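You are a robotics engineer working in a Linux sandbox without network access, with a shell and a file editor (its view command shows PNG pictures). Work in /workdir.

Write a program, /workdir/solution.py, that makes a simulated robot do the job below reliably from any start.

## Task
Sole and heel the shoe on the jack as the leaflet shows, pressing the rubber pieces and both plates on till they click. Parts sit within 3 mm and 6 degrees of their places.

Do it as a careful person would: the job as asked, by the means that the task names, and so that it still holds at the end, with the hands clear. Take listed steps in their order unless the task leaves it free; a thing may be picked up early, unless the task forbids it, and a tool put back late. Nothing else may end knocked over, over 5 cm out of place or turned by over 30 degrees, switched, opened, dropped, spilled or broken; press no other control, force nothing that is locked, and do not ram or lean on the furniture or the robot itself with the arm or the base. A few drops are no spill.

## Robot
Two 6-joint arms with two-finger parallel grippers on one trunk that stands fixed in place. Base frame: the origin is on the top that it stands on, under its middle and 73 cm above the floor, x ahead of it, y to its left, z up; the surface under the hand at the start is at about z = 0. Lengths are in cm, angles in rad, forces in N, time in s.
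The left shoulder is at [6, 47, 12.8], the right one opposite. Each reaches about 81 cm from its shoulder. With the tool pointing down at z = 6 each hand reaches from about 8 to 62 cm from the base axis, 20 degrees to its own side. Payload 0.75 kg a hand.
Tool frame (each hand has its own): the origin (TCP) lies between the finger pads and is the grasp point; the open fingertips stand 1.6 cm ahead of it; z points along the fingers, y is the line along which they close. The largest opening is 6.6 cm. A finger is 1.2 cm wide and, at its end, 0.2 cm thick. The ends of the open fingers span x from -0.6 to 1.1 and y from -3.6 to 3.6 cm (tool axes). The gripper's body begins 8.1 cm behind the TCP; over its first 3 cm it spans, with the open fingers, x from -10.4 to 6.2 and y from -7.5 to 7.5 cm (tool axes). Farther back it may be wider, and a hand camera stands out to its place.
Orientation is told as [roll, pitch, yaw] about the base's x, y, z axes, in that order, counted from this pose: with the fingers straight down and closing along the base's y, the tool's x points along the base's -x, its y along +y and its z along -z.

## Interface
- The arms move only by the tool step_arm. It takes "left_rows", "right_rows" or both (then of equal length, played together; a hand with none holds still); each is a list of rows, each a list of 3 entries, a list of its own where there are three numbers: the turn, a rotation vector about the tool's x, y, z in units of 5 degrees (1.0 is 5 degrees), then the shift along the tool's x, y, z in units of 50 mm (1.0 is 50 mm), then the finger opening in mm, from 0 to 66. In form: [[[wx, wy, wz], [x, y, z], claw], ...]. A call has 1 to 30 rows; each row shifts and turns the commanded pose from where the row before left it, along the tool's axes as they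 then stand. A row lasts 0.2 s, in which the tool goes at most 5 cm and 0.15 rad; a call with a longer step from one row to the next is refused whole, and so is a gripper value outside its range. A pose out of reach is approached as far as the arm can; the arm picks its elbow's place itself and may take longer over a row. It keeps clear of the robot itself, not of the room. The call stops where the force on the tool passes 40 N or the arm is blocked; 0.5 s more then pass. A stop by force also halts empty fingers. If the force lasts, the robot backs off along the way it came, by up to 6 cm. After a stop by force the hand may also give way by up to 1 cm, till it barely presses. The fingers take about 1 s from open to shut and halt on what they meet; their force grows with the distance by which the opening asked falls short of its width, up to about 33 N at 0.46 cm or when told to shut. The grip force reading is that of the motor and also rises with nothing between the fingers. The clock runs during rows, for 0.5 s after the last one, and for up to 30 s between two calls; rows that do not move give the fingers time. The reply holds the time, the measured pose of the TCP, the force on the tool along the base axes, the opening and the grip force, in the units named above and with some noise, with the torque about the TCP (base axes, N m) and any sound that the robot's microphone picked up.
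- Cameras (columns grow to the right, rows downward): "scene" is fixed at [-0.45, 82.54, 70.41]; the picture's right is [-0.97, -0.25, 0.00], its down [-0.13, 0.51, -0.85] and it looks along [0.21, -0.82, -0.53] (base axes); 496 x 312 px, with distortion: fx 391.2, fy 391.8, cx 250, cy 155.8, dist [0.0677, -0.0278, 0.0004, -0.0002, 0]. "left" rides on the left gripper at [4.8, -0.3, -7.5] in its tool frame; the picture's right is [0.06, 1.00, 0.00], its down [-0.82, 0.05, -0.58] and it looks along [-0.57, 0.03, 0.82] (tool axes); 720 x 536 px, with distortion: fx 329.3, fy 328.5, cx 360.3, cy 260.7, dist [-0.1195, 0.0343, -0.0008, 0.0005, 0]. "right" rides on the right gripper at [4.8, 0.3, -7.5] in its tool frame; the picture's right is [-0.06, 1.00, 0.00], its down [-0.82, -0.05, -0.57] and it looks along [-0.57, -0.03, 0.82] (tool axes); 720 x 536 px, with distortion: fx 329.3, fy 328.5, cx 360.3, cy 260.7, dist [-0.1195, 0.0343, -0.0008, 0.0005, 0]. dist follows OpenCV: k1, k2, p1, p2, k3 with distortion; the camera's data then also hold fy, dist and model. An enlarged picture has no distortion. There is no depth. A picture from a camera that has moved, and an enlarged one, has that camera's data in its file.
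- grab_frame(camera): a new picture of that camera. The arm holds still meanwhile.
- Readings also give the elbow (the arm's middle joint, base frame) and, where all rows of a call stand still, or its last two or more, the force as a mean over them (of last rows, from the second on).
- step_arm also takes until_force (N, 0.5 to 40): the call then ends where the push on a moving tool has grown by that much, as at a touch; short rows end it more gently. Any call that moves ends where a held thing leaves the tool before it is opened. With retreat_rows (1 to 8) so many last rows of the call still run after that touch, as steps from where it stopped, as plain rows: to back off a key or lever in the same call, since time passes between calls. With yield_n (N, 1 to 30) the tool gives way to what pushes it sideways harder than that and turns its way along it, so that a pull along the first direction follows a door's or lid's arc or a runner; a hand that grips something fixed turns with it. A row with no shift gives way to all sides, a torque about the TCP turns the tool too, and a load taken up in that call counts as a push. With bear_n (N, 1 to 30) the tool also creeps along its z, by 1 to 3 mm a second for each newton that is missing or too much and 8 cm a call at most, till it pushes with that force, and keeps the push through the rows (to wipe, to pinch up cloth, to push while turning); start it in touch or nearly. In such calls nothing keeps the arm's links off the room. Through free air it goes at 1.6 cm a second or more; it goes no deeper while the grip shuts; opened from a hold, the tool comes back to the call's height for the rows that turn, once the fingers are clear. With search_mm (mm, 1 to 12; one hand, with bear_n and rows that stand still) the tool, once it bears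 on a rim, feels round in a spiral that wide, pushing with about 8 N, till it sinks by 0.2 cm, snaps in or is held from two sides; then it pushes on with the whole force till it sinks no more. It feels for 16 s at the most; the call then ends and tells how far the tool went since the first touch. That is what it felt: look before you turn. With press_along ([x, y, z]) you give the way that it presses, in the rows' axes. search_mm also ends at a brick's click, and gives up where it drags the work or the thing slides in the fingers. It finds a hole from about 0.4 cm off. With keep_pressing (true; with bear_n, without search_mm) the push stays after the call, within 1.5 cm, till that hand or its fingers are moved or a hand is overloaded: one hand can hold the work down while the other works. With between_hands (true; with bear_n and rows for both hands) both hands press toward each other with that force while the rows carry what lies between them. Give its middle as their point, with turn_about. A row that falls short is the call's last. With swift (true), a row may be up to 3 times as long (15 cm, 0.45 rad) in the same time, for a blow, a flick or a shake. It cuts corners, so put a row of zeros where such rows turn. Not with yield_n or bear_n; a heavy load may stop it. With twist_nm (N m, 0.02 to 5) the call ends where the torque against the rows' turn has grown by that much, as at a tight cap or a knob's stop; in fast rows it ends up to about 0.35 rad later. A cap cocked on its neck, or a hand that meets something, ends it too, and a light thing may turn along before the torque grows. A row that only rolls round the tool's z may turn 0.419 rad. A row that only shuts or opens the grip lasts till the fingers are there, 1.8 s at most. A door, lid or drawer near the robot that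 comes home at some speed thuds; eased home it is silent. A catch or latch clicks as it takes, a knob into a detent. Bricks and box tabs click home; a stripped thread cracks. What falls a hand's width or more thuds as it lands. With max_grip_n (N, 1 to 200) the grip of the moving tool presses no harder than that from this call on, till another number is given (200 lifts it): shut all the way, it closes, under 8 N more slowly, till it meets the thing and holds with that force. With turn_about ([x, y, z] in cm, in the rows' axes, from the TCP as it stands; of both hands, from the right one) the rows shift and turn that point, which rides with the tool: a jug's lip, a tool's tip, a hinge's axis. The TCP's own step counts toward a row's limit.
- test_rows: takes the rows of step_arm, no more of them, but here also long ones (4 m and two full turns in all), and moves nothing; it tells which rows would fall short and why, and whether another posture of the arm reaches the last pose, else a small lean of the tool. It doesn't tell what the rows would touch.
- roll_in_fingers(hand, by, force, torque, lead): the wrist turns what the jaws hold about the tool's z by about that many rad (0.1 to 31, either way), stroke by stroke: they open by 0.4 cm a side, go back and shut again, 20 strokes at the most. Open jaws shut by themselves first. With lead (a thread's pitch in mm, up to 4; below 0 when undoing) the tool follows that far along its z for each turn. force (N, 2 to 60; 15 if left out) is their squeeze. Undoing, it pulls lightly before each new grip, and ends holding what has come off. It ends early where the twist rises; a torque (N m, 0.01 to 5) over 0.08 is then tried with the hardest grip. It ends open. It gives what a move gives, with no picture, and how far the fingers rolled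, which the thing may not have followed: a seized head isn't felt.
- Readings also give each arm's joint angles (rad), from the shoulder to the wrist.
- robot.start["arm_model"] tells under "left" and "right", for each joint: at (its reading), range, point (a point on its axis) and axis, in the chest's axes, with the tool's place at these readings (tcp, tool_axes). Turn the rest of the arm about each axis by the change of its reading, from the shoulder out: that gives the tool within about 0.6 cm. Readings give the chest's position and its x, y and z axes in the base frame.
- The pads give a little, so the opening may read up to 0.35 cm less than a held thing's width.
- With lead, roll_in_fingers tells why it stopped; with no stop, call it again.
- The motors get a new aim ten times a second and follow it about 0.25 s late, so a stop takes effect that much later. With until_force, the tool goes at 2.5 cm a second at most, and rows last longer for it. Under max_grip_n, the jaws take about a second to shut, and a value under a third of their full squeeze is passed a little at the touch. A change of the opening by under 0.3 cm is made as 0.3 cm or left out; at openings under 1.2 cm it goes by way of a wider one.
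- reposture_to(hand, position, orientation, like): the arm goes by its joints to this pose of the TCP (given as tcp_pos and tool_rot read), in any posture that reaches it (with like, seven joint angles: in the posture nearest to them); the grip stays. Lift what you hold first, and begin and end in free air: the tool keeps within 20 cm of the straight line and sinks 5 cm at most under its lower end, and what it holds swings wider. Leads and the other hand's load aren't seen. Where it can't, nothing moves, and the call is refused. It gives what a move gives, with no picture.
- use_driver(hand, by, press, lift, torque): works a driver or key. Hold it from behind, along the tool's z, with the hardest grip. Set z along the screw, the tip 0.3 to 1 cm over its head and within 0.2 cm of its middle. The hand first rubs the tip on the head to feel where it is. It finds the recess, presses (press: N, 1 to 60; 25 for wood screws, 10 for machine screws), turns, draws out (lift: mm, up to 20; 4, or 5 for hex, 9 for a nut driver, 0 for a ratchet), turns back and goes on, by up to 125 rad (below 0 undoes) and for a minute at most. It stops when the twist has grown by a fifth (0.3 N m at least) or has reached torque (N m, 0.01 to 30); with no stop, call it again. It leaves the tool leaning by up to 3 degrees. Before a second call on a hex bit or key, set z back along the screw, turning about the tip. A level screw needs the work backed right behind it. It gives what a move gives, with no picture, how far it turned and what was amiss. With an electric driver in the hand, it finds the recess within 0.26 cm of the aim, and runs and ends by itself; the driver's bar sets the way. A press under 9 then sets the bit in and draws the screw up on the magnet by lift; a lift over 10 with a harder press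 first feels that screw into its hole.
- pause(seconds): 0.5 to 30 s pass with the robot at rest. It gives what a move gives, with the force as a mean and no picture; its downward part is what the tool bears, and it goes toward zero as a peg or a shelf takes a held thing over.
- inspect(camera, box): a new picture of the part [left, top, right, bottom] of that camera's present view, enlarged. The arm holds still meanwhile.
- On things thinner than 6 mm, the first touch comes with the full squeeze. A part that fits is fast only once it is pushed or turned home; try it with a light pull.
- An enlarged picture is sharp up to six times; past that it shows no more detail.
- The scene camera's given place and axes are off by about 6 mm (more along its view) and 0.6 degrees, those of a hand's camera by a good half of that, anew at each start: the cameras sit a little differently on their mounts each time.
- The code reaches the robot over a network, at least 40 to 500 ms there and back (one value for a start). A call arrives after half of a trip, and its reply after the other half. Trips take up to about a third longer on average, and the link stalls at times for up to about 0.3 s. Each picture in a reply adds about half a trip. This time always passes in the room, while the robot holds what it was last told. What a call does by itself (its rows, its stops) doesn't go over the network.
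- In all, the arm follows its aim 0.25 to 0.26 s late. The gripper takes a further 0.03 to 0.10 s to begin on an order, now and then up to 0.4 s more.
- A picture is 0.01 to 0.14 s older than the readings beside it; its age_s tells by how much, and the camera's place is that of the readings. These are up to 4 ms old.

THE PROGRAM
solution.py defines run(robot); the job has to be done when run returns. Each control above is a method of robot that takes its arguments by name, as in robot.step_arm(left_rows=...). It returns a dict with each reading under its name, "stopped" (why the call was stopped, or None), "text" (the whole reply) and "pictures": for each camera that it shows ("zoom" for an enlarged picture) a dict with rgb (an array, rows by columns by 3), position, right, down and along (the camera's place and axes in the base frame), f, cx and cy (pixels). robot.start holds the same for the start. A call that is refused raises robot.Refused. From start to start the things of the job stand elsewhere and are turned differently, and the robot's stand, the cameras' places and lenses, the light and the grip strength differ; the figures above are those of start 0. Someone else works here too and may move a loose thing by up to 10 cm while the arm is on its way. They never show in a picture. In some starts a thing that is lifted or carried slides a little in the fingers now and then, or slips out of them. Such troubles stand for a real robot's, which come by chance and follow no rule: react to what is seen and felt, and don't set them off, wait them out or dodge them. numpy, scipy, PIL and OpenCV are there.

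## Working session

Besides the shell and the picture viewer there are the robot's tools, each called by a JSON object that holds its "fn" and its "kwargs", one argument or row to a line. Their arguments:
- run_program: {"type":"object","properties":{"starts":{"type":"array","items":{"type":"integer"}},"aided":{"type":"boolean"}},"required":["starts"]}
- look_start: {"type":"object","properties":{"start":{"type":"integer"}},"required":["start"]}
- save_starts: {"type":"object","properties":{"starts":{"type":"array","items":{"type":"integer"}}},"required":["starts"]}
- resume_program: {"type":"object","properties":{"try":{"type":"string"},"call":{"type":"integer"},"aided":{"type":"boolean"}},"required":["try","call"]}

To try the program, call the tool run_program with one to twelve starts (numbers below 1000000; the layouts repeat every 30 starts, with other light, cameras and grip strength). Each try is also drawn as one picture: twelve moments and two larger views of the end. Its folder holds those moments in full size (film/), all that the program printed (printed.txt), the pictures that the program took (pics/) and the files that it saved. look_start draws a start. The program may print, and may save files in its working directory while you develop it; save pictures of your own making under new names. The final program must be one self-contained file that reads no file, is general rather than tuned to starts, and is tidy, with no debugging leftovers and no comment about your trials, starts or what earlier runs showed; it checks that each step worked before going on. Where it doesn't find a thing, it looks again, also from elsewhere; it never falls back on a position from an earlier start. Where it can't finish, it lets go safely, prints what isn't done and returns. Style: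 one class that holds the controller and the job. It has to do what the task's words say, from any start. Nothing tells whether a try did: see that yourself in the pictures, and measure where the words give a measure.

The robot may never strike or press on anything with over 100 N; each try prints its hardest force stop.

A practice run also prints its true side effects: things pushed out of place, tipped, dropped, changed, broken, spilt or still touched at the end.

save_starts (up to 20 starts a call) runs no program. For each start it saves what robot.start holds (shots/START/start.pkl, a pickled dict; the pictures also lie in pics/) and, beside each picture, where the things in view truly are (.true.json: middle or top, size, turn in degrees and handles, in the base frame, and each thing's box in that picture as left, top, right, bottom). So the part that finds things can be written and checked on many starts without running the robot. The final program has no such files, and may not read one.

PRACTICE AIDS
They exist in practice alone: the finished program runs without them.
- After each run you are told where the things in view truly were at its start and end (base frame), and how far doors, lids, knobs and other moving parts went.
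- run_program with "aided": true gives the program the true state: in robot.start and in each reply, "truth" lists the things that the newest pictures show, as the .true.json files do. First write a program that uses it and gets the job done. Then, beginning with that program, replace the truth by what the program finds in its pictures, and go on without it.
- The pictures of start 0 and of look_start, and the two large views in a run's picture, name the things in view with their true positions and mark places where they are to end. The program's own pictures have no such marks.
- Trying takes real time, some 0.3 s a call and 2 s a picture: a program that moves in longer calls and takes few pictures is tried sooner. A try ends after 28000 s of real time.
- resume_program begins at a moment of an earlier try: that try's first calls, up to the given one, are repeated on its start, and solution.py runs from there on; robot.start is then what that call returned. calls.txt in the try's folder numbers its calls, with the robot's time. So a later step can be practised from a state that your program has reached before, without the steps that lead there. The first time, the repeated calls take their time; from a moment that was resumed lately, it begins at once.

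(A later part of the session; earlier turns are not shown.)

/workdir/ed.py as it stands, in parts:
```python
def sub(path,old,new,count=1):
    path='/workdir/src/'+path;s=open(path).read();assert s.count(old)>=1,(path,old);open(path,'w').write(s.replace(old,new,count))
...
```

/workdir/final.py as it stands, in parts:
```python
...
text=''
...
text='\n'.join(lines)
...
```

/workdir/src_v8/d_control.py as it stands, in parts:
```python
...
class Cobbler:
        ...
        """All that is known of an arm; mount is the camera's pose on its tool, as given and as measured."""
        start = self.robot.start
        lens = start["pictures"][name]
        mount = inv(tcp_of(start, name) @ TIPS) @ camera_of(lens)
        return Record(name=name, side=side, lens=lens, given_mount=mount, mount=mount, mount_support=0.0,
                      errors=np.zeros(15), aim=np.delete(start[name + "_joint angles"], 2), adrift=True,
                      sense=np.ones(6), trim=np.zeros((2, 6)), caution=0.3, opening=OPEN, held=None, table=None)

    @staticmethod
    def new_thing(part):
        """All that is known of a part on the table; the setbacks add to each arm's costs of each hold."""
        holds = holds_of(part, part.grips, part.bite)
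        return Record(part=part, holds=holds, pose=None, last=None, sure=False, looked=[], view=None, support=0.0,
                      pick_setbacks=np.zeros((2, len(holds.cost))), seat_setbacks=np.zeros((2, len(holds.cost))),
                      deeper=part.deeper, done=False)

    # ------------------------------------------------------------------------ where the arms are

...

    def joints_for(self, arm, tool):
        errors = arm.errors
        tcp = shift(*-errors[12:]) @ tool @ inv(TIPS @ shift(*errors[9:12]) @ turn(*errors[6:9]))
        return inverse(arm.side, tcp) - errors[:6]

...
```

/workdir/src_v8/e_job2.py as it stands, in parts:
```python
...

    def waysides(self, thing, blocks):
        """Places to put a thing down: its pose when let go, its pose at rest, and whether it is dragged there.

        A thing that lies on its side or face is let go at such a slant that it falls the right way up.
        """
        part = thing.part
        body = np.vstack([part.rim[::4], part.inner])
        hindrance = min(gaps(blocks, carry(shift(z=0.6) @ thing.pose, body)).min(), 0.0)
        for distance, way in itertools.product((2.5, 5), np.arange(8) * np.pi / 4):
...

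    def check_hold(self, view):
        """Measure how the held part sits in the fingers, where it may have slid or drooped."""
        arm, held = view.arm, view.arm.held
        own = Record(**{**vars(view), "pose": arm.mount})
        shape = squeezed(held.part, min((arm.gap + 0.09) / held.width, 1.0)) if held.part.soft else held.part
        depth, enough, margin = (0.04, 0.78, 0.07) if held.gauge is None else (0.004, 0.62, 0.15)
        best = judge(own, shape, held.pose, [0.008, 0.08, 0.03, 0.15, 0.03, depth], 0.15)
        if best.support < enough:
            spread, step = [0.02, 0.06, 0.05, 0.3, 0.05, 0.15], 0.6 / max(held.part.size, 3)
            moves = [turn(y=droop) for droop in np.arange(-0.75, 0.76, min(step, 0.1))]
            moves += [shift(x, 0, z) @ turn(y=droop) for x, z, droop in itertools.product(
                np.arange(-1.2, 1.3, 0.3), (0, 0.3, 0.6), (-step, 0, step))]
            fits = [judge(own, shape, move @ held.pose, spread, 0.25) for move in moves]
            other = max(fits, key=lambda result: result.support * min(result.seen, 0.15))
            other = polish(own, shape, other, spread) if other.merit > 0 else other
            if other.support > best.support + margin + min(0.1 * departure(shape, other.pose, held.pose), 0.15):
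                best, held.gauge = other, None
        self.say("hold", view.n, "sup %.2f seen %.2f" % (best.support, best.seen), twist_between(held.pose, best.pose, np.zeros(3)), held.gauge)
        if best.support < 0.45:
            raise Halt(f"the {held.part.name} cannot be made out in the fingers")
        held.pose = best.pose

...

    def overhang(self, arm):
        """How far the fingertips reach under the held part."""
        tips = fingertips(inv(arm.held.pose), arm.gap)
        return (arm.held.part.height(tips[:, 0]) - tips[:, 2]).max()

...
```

```bash
cd /workdir && cat > e2.py <<'E'
from ed import *
sub(D,'    def joints_for(self, arm, tool):','    @staticmethod\n    def joints_for(arm, tool):')
sub(F,'    def waysides(self, thing, blocks):','    @staticmethod\n    def waysides(thing, blocks):')
sub(F,'    def check_hold(self, view):','    @staticmethod\n    def check_hold(view):')
sub(F,'    def overhang(self, arm):','    @staticmethod\n    def overhang(arm):')
E
cat final.py; sed -n 140,500p src/d_control.py
```

```text
import glob,re,ast
text=''
for p in sorted(glob.glob('/workdir/src/[a-e]_*.py')):
    part=open(p).read()
    text+=part if not text else ('\n'+part if not part.startswith('\n') else part)
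lines=[l for l in text.split('\n') if not l.lstrip().startswith(('self.say(','arm.force ='))]
text='\n'.join(lines)
text=re.sub(r'\n\n    def say\(self.*?\n(?=\n)','\n',text,flags=re.S) if 'def say' in text else text
text=re.sub(r'([^\n])\n\n# -----',r'\1\n\n\n# -----',text)
text=text.replace('import Rotation\n\n\n# ---','import Rotation\n\n# ---')
text=text.rstrip('\n')+'\n\n\ndef run(robot):\n    Cobbler(robot).work()\n'
assert 'say' not in re.findall(r'\w+',text)
open('/workdir/solution.py','w').write(text)
tree=ast.parse(text)
for f in ast.walk(tree):
    if isinstance(f,ast.FunctionDef):
        st={n.id for n in ast.walk(f) if isinstance(n,ast.Name) and isinstance(n.ctx,ast.Store)}|{a.arg for a in f.args.args}|{h.name for h in ast.walk(f) if isinstance(h,ast.ExceptHandler) and h.name}
        ld={n.id for n in ast.walk(f) if isinstance(n,ast.Name) and isinstance(n.ctx,ast.Load)}
        if st-ld-{'_'}: print('unused in',f.name,st-ld-{'_'})
words=re.findall(r'\w+',text)
names=[n.name for n in ast.walk(tree) if isinstance(n,ast.FunctionDef)]+[t.id for n in tree.body if isinstance(n,ast.Assign) for x in n.targets for t in ast.walk(x) if isinstance(t,ast.Name)]+[a.asname or a.name for n in tree.body if isinstance(n,(ast.Import,ast.ImportFrom)) for a in n.names]
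print('used once:',[n for n in names if words.count(n)<2])
attrs={n.attr for n in ast.walk(tree) if isinstance(n,ast.Attribute) and isinstance(n.ctx,ast.Load)}
print('attr never read:',{n.attr for n in ast.walk(tree) if isinstance(n,ast.Attribute) and isinstance(n.ctx,ast.Store)}-attrs,{k.arg for n in ast.walk(tree) if isinstance(n,ast.Call) and getattr(n.func,'id','')=='Record' for k in n.keywords if k.arg}-attrs)
print(len(text.split('\n')),'lines; longest',max(map(len,text.split('\n'))),'; over 130:',sum(len(l)>130 for l in text.split('\n')))
        if held is not None:
            points.append(carry(held.pose, held.part.rim[::6]))
        points = carry(self.corrected(arm.side, q, arm.errors), np.vstack(points))
        room = gaps(blocks + [block(upper, (-2.5, -3.5, 0), (2.5, 3.5, 30))], points)
        room = np.minimum(room, tower_gaps(arm.side, points)) + slack
        room[:len(BODY_BALLS)] -= BODY_BALLS[:, 3] + slack
        limbs = gaps(blocks, np.vstack([carry(upper, ARM_BALLS[0]), carry(fore, ARM_BALLS[1])])) - ARM_RADIUS
        return min(room.min(), limbs.min(), guard_gap(arm.side, q) - arm.caution)

    def way_out(self, arm, q, blocks):
        """Nothing where the hand can rise freely from these joint angles, else a point beside them where it can."""
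        tool = self.corrected(arm.side, q, arm.errors)

        def room(x, y):
            moves = [shift(x * k, y * k, 0.5) for k in (0.5, 1)] + [shift(x, y, z) for z in (4, 8, 12)]
            way = np.clip(self.joints_for(arm, moves @ tool), LOWEST, HIGHEST)
            return min([2.0] + [self.clearance(arm, via, blocks, held=arm.held) for via in way]) - 0.05 * np.hypot(x, y)

        if tool[2, 3] > SEAT_HEIGHT - 3 or room(0, 0) > 0.5:
            return []
        asides = [(reach * np.cos(way), reach * np.sin(way)) for reach in (0, 4, 8) for way in np.arange(8) * np.pi / 4]
        return [self.joints_for(arm, shift(*max(asides, key=lambda aside: room(*aside)), 0.5) @ tool)]

    def route(self, arm, goal):
        """A short way to these joint angles, over raised points where need be."""
        blocks = self.blocks(arm)
        places = [self.corrected(arm.side, q, arm.errors)[:3, 3] for q in (arm.q, goal)]
        rooms = [self.clearance(arm, q, blocks, held=arm.held) for q in (arm.q, goal)]

        def raised(q, height):
            tool = self.corrected(arm.side, q, arm.errors)
            inward = unit((shoulder(arm.side) - tool[:3, 3]) * [1, 1, 0]) * (norm(tool[:3, 3] - shoulder(arm.side)) > 45)
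            via = self.joints_for(arm, shift(*0.3 * max(height - 4, 0) * inward + [0, 0, height]) @ tool)
            via[[3, 5]] = np.where(np.abs(via - q) > 2, q, via)[[3, 5]]
            return np.clip(via, LOWEST, HIGHEST)

        def length(way):
            return sum(norm((b - a) * [40, 40, 25, 15, 20, 15]) for a, b in zip(way, way[1:]))

        @functools.cache
        def shortfall(start, end):
            """How much room is lacking on one leg; the need for it grows with the distance from both ends."""
            worst = 0.0
            for q in np.linspace(start, end, int(length(np.array([start, end])) / 2.5) + 2)[1:]:
                place = self.corrected(arm.side, q, arm.errors)[:3, 3]
                need = min([2.5] + [room - 0.3 + 0.2 * norm(place - tip) for room, tip in zip(rooms, places)])
                worst = max(worst, need - self.clearance(arm, q, blocks, held=arm.held))
                if worst >= least:
                    break
            return worst

        def climbs(q):
            foot = [q] + self.way_out(arm, q, blocks)
            return [[q]] + [foot + [raised(foot[-1], height)] for height in (3, 7, 13, 20, 27)]

        def overhead(waist, roll):
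            return np.r_[waist, -0.45, 1.45, 0, 1.7, roll]

        middle = (arm.q + goal) / 2
        crossings = [[], [overhead(middle[0], middle[5])]]
        crossings += [[overhead(waist, arm.q[5]), overhead(waist, goal[5])] for waist in (middle[0], middle[0] / 2, 0)]
        ways = [up + over + down[::-1] for up, down, over in itertools.product(climbs(arm.q), climbs(goal), crossings)]
        best, least = None, 2.0
        for way in sorted(ways, key=length):
            legs = list(zip(map(tuple, way), map(tuple, way[1:])))
            if all(shortfall(*leg) < least for leg in legs):
                best, least = way, max(shortfall(*leg) for leg in legs)
            if least == 0:
                break
        self.say("      route", len(best or []), "%.2f" % least)
        if best is None:
            raise Halt(f"the {arm.name} arm has no free way")
        return best[1:]

    # ------------------------------------------------------------------------ moving

    def send(self, arm, rows, **options):
        """Play rows of (step, opening); false if they are stopped, after which the command is only guessed."""
        rows = [[(turn_of(step) / np.radians(5)).tolist(), (step[:3, 3] / 5).tolist(), float(10 * opening)]
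                for step, opening in rows]
        for first in range(0, len(rows), 30):
            try:
                reply = self.note(self.robot.step_arm(**{arm.name + "_rows": rows[first:first + 30]}, **options))
                stopped = reply["stopped"] or "out of reach" in reply["text"]
                arm.caution += 0.4 * ("robot's body" in reply["text"])
            except self.robot.Refused as refusal:
                stopped = str(refusal)
            if stopped:
                arm.aim, arm.adrift = arm.q + lead(arm.side, arm.q, arm.sense), True
            if arm.held is not None and ("left the tool" in str(stopped) or arm.gap < max(arm.held.gap - 0.8, 0.1)):
                raise Halt(f"the {self.lose(arm).part.name} has slipped out")
            if stopped:
                return False
        return True

    def lose(self, arm):
        """The held thing is out of the fingers, somewhere under where it was."""
        held, arm.held = arm.held, None
        held.thing.last = self.tool(arm) @ held.pose
        return held.thing

    def follow(self, arm, path, pace=4.0, sway=0.0, rest=0, learn=True):
        """Go through joint angles, with each joint commanded as far ahead as its friction needs.

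        A slight sway about the tool's axis carries small moves through the dead band of the arm's own
        control. What a joint still trails by is learnt for the next move, unless the hand may be in touch;
        where that is more than friction explains, the command has drifted from the one that is reckoned with.
        """
        q, aim, poses = arm.q, arm.aim, []
        for goal in path:
            arm.sense = np.where(np.abs(goal - q) > [0.0008, 0.002, 0.002, 0.0008, 0.0008, 0.0008], np.sign(goal - q), arm.sense)
            q, start = goal, aim
            aim = goal + lead(arm.side, goal, arm.sense) + np.where(arm.sense > 0, *arm.trim)
            for count in itertools.count(max(1, int(np.abs(aim - start).max() / 0.3))):
                leg = [forward(arm.side, between) for between in np.linspace(start, aim, count + 1)]
                steps = [inv(a) @ b for a, b in zip(leg, leg[1:])]
                if all(norm(step[:3, 3]) <= pace and norm(turn_of(step)) <= 0.125 for step in steps):
                    break
            poses += leg[1:] if poses else leg
        poses += poses[-1:] * rest
        for k in range(1, len(poses) - 1):
            poses[k] = poses[k] @ turn(z=sway * (-1) ** (len(poses) - k + 1))
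        arm.aim = aim
        if not self.send(arm, [(inv(a) @ b, arm.opening) for a, b in zip(poses, poses[1:])]):
            return False
        if learn:
            branch = np.array([arm.sense > 0, arm.sense < 0]) | [True, False, False, True, True, True]
            arm.trim = np.clip(arm.trim + 0.7 * branch * (q - arm.q), -0.03, 0.03)
            arm.adrift |= (np.abs(arm.trim) > [0.012, 0.025, 0.025, 0.012, 0.012, 0.012]).any()
        return True

    def take_command(self, arm):
        """If the arm's command has drifted, give it a known one where it stands."""
        if not arm.adrift:
            return
        self.say("   take command", arm.trim.ravel())
        aim = arm.q + lead(arm.side, arm.q, arm.sense)
        tcp = forward(arm.side, aim)
        with contextlib.suppress(self.robot.Refused):
            self.note(self.robot.reposture_to(
                hand=arm.name, position=tcp[:3, 3].tolist(), like=np.insert(aim, 2, 0.0).tolist(),
                orientation=Rotation.from_matrix((tcp @ DOWN)[:3, :3]).as_euler("xyz").tolist()))
            arm.aim, arm.trim, arm.adrift = aim, np.zeros((2, 6)), False

    def travel(self, arm, goal):
        self.take_command(arm)
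        if not self.follow(arm, self.route(arm, goal), rest=1):
            raise Halt(f"the {arm.name} arm was stopped on its way")

    def park(self, arm):
        rest = np.r_[0.0, -0.45, 1.6, 0.0, 1.85, arm.q[5]]
        if np.abs(rest - arm.q).max() > 0.15:
            self.travel(arm, rest)

    def glide(self, arm, goal, pace=1.0, **options):
        """Move the tool along a straight line."""
        start = self.tool(arm)
        way = twist_between(start, goal, start[:3, 3])
        offset = arm.q - self.joints_for(arm, start)
        count = int(norm(way[3:]) / 1.5 + norm(way[:3]) / 0.15) + 1
        path = [self.joints_for(arm, twisted(start, way * (k + 1) / count, start[:3, 3])) + offset for k in range(count)]
        if np.abs(np.diff([arm.q] + path, axis=0)).max() > 0.8:
            raise Halt(f"the {arm.name} wrist is at its limit")
        return self.follow(arm, path, pace, **options)

    def settle(self, arm, goal, pivot, tolerance, tries=8):
        """Correct the tool in small steps until its miss about pivot is within tolerance (a twist)."""
        for attempt in range(tries + 1):
            if attempt % 4 == 0 and attempt < tries:
                self.take_command(arm)
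            miss = twist_between(self.tool(arm), goal, pivot) / tolerance
            self.say("      settle", miss * tolerance, arm.sense)
            if np.abs(miss).max() < 1 or attempt == tries:
                break
            here = self.corrected(arm.side, arm.q, arm.errors)
            rows = np.array([twist_between(here, self.corrected(arm.side, arm.q + 1e-3 * step, arm.errors), pivot)
                             for step in np.eye(6)]).T * 1e3 / np.array(tolerance)[:, None]
            rows, wanted = np.vstack([rows, np.diag([90, 90, 40, 25, 25, 15])]), np.r_[miss, np.zeros(6)]
            for kept in ([1, 2], [1], []):
                # The shoulder and the elbow have much play, so they are reversed only where nothing else helps.
                onward = np.isin(np.arange(6), kept) * arm.sense
                step = lsq_linear(rows, wanted, (np.where(onward > 0, 0, -1), np.where(onward < 0, 0, 1))).x
                if np.abs(miss - rows[:6] @ step).max() < 0.8:
                    break
            if not self.follow(arm, [arm.q + step], sway=SWAY, rest=2):
                raise Halt(f"the {arm.name} hand met something")
        if norm((miss * tolerance)[3:5]) > 0.45:
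            arm.caution += 0.3 * (guard_gap(arm.side, arm.q) < 1.5)
            raise Halt(f"the {arm.name} hand does not get to its place")

    def lower(self, arm, goal, insist=False):
        """Go gently down to a pose, or as far as the way is free; gives how far short the tool stays."""
        trim = arm.trim
        for _ in range(1 + insist):
            before = self.tool(arm)[2, 3] - goal[2, 3]
            self.glide(arm, goal, max(0.3, before / 6), sway=SWAY, rest=1, learn=False)
            short = self.tool(arm)[2, 3] - goal[2, 3]
            self.say("      lower", twist_between(self.tool(arm), goal, goal[:3, 3]), arm.force)
            if not 0.1 < short < 0.35:
                break
            arm.trim = trim + [[0, 0.003, 0, 0, 0, 0], [0] * 6]
        arm.trim = trim
        return short

    def give(self, arm):
        """How far the command must lie under what the hand touches for it to press with 10 N."""
        return 0.1 + 0.4 * (norm((self.tool(arm)[:3, 3] - shoulder(arm.side))[:2]) / 50) ** 2

    def feel(self, arm, tool):
        """Lower the hand till it lightly touches what is at about this pose; gives how much higher that is."""
        depth = 0.2 + 0.6 * self.give(arm)
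        return self.lower(arm, shift(z=-depth) @ tool) - depth

    def relax(self, arm):
        """Command the hand to where it is, so that it no longer pushes."""
        self.follow(arm, [arm.q], learn=False)

    def grip(self, arm, opening, **options):
        arm.opening = float(np.clip(opening, 0, OPEN))
        if abs(arm.opening - arm.gap) > 0.1 or options:
            self.send(arm, [(np.eye(4), arm.opening)], **options)

    # ------------------------------------------------------------------------ looking

    def photo(self, arm, around=None, bare=False):
        """A picture by the hand's camera, enlarged to some points if they are given."""
        height, width = arm.lens["rgb"].shape[:2]
        box = [0, 0, width, height]
        if around is not None:
            local = carry(inv(self.tool(arm) @ arm.mount), around)
            ray = np.clip(local[:, :2] / np.maximum(local[:, 2:], 0.5), -1.3, 1.3)
            square = np.square(ray).sum(axis=1, keepdims=True)
            ray *= 1 + arm.lens["dist"][0] * square + arm.lens["dist"][1] * square**2
            place = np.clip(ray * arm.lens["f"] + [arm.lens["cx"], arm.lens["cy"]], 0, box[2:])
            half = np.array(box[2:]) / 2 * np.clip(((np.ptp(place, axis=0) + 40) / box[2:]).max(), 0.25, 1.0)
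            middle = np.clip((place.min(axis=0) + place.max(axis=0)) / 2, half, box[2:] - half)
            box = [int(round(value)) for value in np.r_[middle - half, middle + half]]
        picture = self.listen(self.robot.inspect(camera=arm.name, box=box))["pictures"]["zoom"]
        tool = self.tool(arm)
        view = Record(arm=arm, q=arm.q, read=arm.read, tool=tool, pose=tool @ arm.mount, f=picture["f"],
                      centre=np.array([picture["cx"], picture["cy"]]), faint=2.0, table=arm.table,
                      shade=0.2 if around is None else 1.0,
                      image=cv2.GaussianBlur(picture["rgb"].astype(np.float32), (0, 0), 0.7),
                      hidden=np.zeros(picture["rgb"].shape[:2], np.uint8))
        if not bare:
            self.hide_fingers(view)
        return view

    def imagine(self, arm, tool):
        """What the camera would have in sight with the tool at this pose."""
        view = Record(arm=arm, tool=tool, pose=tool @ arm.mount, f=0.9 * arm.lens["f"],
                      centre=np.array([arm.lens["cx"], arm.lens["cy"]]),
                      hidden=np.zeros(arm.lens["rgb"].shape[:2], np.uint8))
        self.hide_fingers(view)
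        if arm.held is not None:
            hide_part(view, arm.held.part, tool @ arm.held.pose)
        return view

    @staticmethod
    def hide_fingers(view):
        for hull in both_fingers(FINGER_HULL, view.arm.gap).reshape(2, -1, 3):
            corners = project(view, carry(view.tool, hull)).astype(np.float32)
            hide(view, cv2.convexHull(corners)[:, 0], 3 + view.f / 120)
        height, width = view.hidden.shape
        cv2.rectangle(view.hidden, (0, 0), (width - 1, height - 1), 255, 8)

    def vantage(self, arm, target, distance, headings=None, aslant=0.0):
        """Joint angles from which the camera sees a point, nearly from above and without much travel."""
        blocks = self.blocks(arm)
        ray = arm.mount[:3, :3] @ unit(np.array([0, -0.35, 1]))
        options = []
        for yaw in np.arange(12) * np.pi / 6 if headings is None else headings:
            for pitch, roll in itertools.product(np.arange(-0.75, 0.8, 0.25), (0, -0.3, 0.3, -0.6, 0.6)):
                tool = turn(z=yaw) @ turn(y=pitch) @ turn(x=roll) @ DOWN
                sight = tool[:3, :3] @ ray
                tool[:3, 3] = target - distance * sight - tool[:3, :3] @ arm.mount[:3, 3]
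                q = self.joints_for(arm, tool)
                if in_range(q, 0.05):
                    options.append((3 * (np.arccos(-sight[2]) - aslant) ** 2 + 0.08 * norm(q - arm.q), q, sight))
        for _, q, sight in sorted(options, key=lambda option: option[0]):
            line = target - np.outer(np.arange(4, distance, 1.5), sight)
            if self.clearance(arm, q, blocks) > 2.0 and gaps(blocks, line).min() > 0.5:
                return q
        return None

    def mount_camera(self, arm):
        """A picture whose fingers tell how the camera sits on the hand, unless an earlier one told it better."""
        view = self.photo(arm, bare=True)
        if arm.mount_support < 0.93:
            fingers = find_fingers(view, view.pose @ inv(arm.given_mount), arm.gap)
            self.say("fingers", arm.name, fingers.support)
            if fingers.support > max(arm.mount_support, 0.6):
                arm.mount, arm.mount_support = inv(fingers.pose) @ view.pose, fingers.support
                view.pose = view.tool @ arm.mount
        self.hide_fingers(view)
        return view

    def seek_shoe(self, view, half, yaws):
        """Search a picture for the bare shoe, and calibrate the arms with it; false if it is not there."""
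        guesses = [pose for height in (0, -1.5, 1.5)
                   for pose in sweep(view, SHOE, [shift(z=height) @ self.shoe @ SHOE.seat], half, yaws, 2)]
        spread = [0.06] * 3 + [2.0] * 3
        fits = [fit(view, SHOE, guess, spread, 1.2) for guess in guesses]
        best = fit(view, SHOE, max(fits, key=lambda result: result.support * result.seen).pose, spread, 0.5)
        if best.support < 0.6 or best.seen < 0.4:
            return False
        shoe = best.pose @ inv(SHOE.seat)
        doubt = inv(best.information / 4 + np.diag([100, 100, 100, 0.1, 0.1, 0.1])) + np.diag(SIGHTING_SPREAD**2)
        self.sightings.append(Record(arm=view.arm, q=view.q, read=view.read, shoe=inv(view.pose) @ shoe, doubt=doubt))
        if len(self.sightings) == 1:
            self.shoe = upright(shoe)
        self.calibrate()
        return True

    def find_shoe(self):
        for arm in self.arms:
            self.grip(arm, OPEN)
            self.park(arm)
        for arm, y in ((self.right, 0), (self.left, 6), (self.right, -10), (self.left, 15)):
            q = self.vantage(arm, np.array([25.0, y, 17.5]), 28, (0, np.pi), 0.2)
            if q is not None:
                self.travel(arm, q)
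                view = self.mount_camera(arm)
                self.shoe = shift(25, y, SEAT_HEIGHT)
                if self.seek_shoe(view, (14, 18), np.arange(0, 2 * np.pi, np.pi / 40)):
                    return
                self.park(arm)
        raise Halt("the shoe was not found")

    def learn_arms(self):
        """Let each arm look at the shoe from all round."""
        for arm in self.arms[::-1]:
            self.park(self.other(arm))
            before = len(self.sightings)
            for k in (0, 1, 2, 3, 0.5, 2.5):
                if k % 1 and len(self.sightings) >= before + 3 and arm.mount_support > 0.88:
                    break
                self.furniture["shoe"] = self.shoe_blocks()
                target = carry(self.shoe, (-5 * np.cos(k * np.pi / 2), 0, 1.5))
                heading = turn_of(self.shoe)[2] + k * np.pi / 2
                q = self.vantage(arm, target, 21, (heading - 0.2, heading, heading + 0.2))
                if q is not None:
                    self.travel(arm, q)
                    self.seek_shoe(self.mount_camera(arm), (4, 4), np.arange(-0.16, 0.17, 0.04))
            if len(self.sightings) < before + 2 or not arm.mount_support:
                raise Halt(f"the {arm.name} camera could not make out the shoe and its fingers")
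        self.furniture["shoe"] = self.shoe_blocks()

    def shoe_blocks(self):
        found = [block(self.shoe, (-12.6, -4.7, -SEAT_HEIGHT), (12.6, 4.7, 1.5 - SEAT_HEIGHT)),
                 block(self.shoe, (-11, -3, -SEAT_HEIGHT), (11, 3, -3))] + blocks_of(SHOE, self.shoe @ SHOE.seat, 7.5)
        for pins, top in ((HEEL_PINS, HEEL_PIN_TOP), (TOE_PINS, TOE_PIN_TOP)):
            found.append(block(self.shoe, (*np.min(pins, axis=0) - PIN_RADIUS, 0), (*np.max(pins, axis=0) + PIN_RADIUS, top)))
        return found
```

```bash
cd /workdir && python - <<'E'
s=open('final.py').read()
s=s.replace("assert 'say' not in","for name in ('joints_for','waysides','check_hold','overhang'):\n    text=text.replace('    def %s(self, '%name,'    @staticmethod\\n    def %s('%name)\nassert 'say' not in")
open('final.py','w').write(s)
E
python final.py && diff final_v2.py solution.py; cp solution.py final_v3.py; python -c "import solution; print('ok')"; grep -n -i -E "\b(start|trial|run|debug|truth|earlier)s?\b" solution.py | grep -E '#|"""'
```

```text
used once: ['__init__']
attr never read: set() set()
2286 lines; longest 129 ; over 130: 0
977c977,978
<     def joints_for(self, arm, tool):
---
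>     @staticmethod
>     def joints_for(arm, tool):
1579c1580,1581
<     def waysides(self, thing, blocks):
---
>     @staticmethod
>     def waysides(thing, blocks):
1875c1877,1878
<     def check_hold(self, view):
---
>     @staticmethod
>     def check_hold(view):
1978c1981,1982
<     def overhang(self, arm):
---
>     @staticmethod
>     def overhang(arm):
ok
119:    """How far each joint's command must run ahead to overcome weight and friction."""
877:    """Take a fit as a thing's pose, bettered by what earlier views told unless it has moved since."""
1318:        """A picture whose fingers tell how the camera sits on the hand, unless an earlier one told it better."""
```

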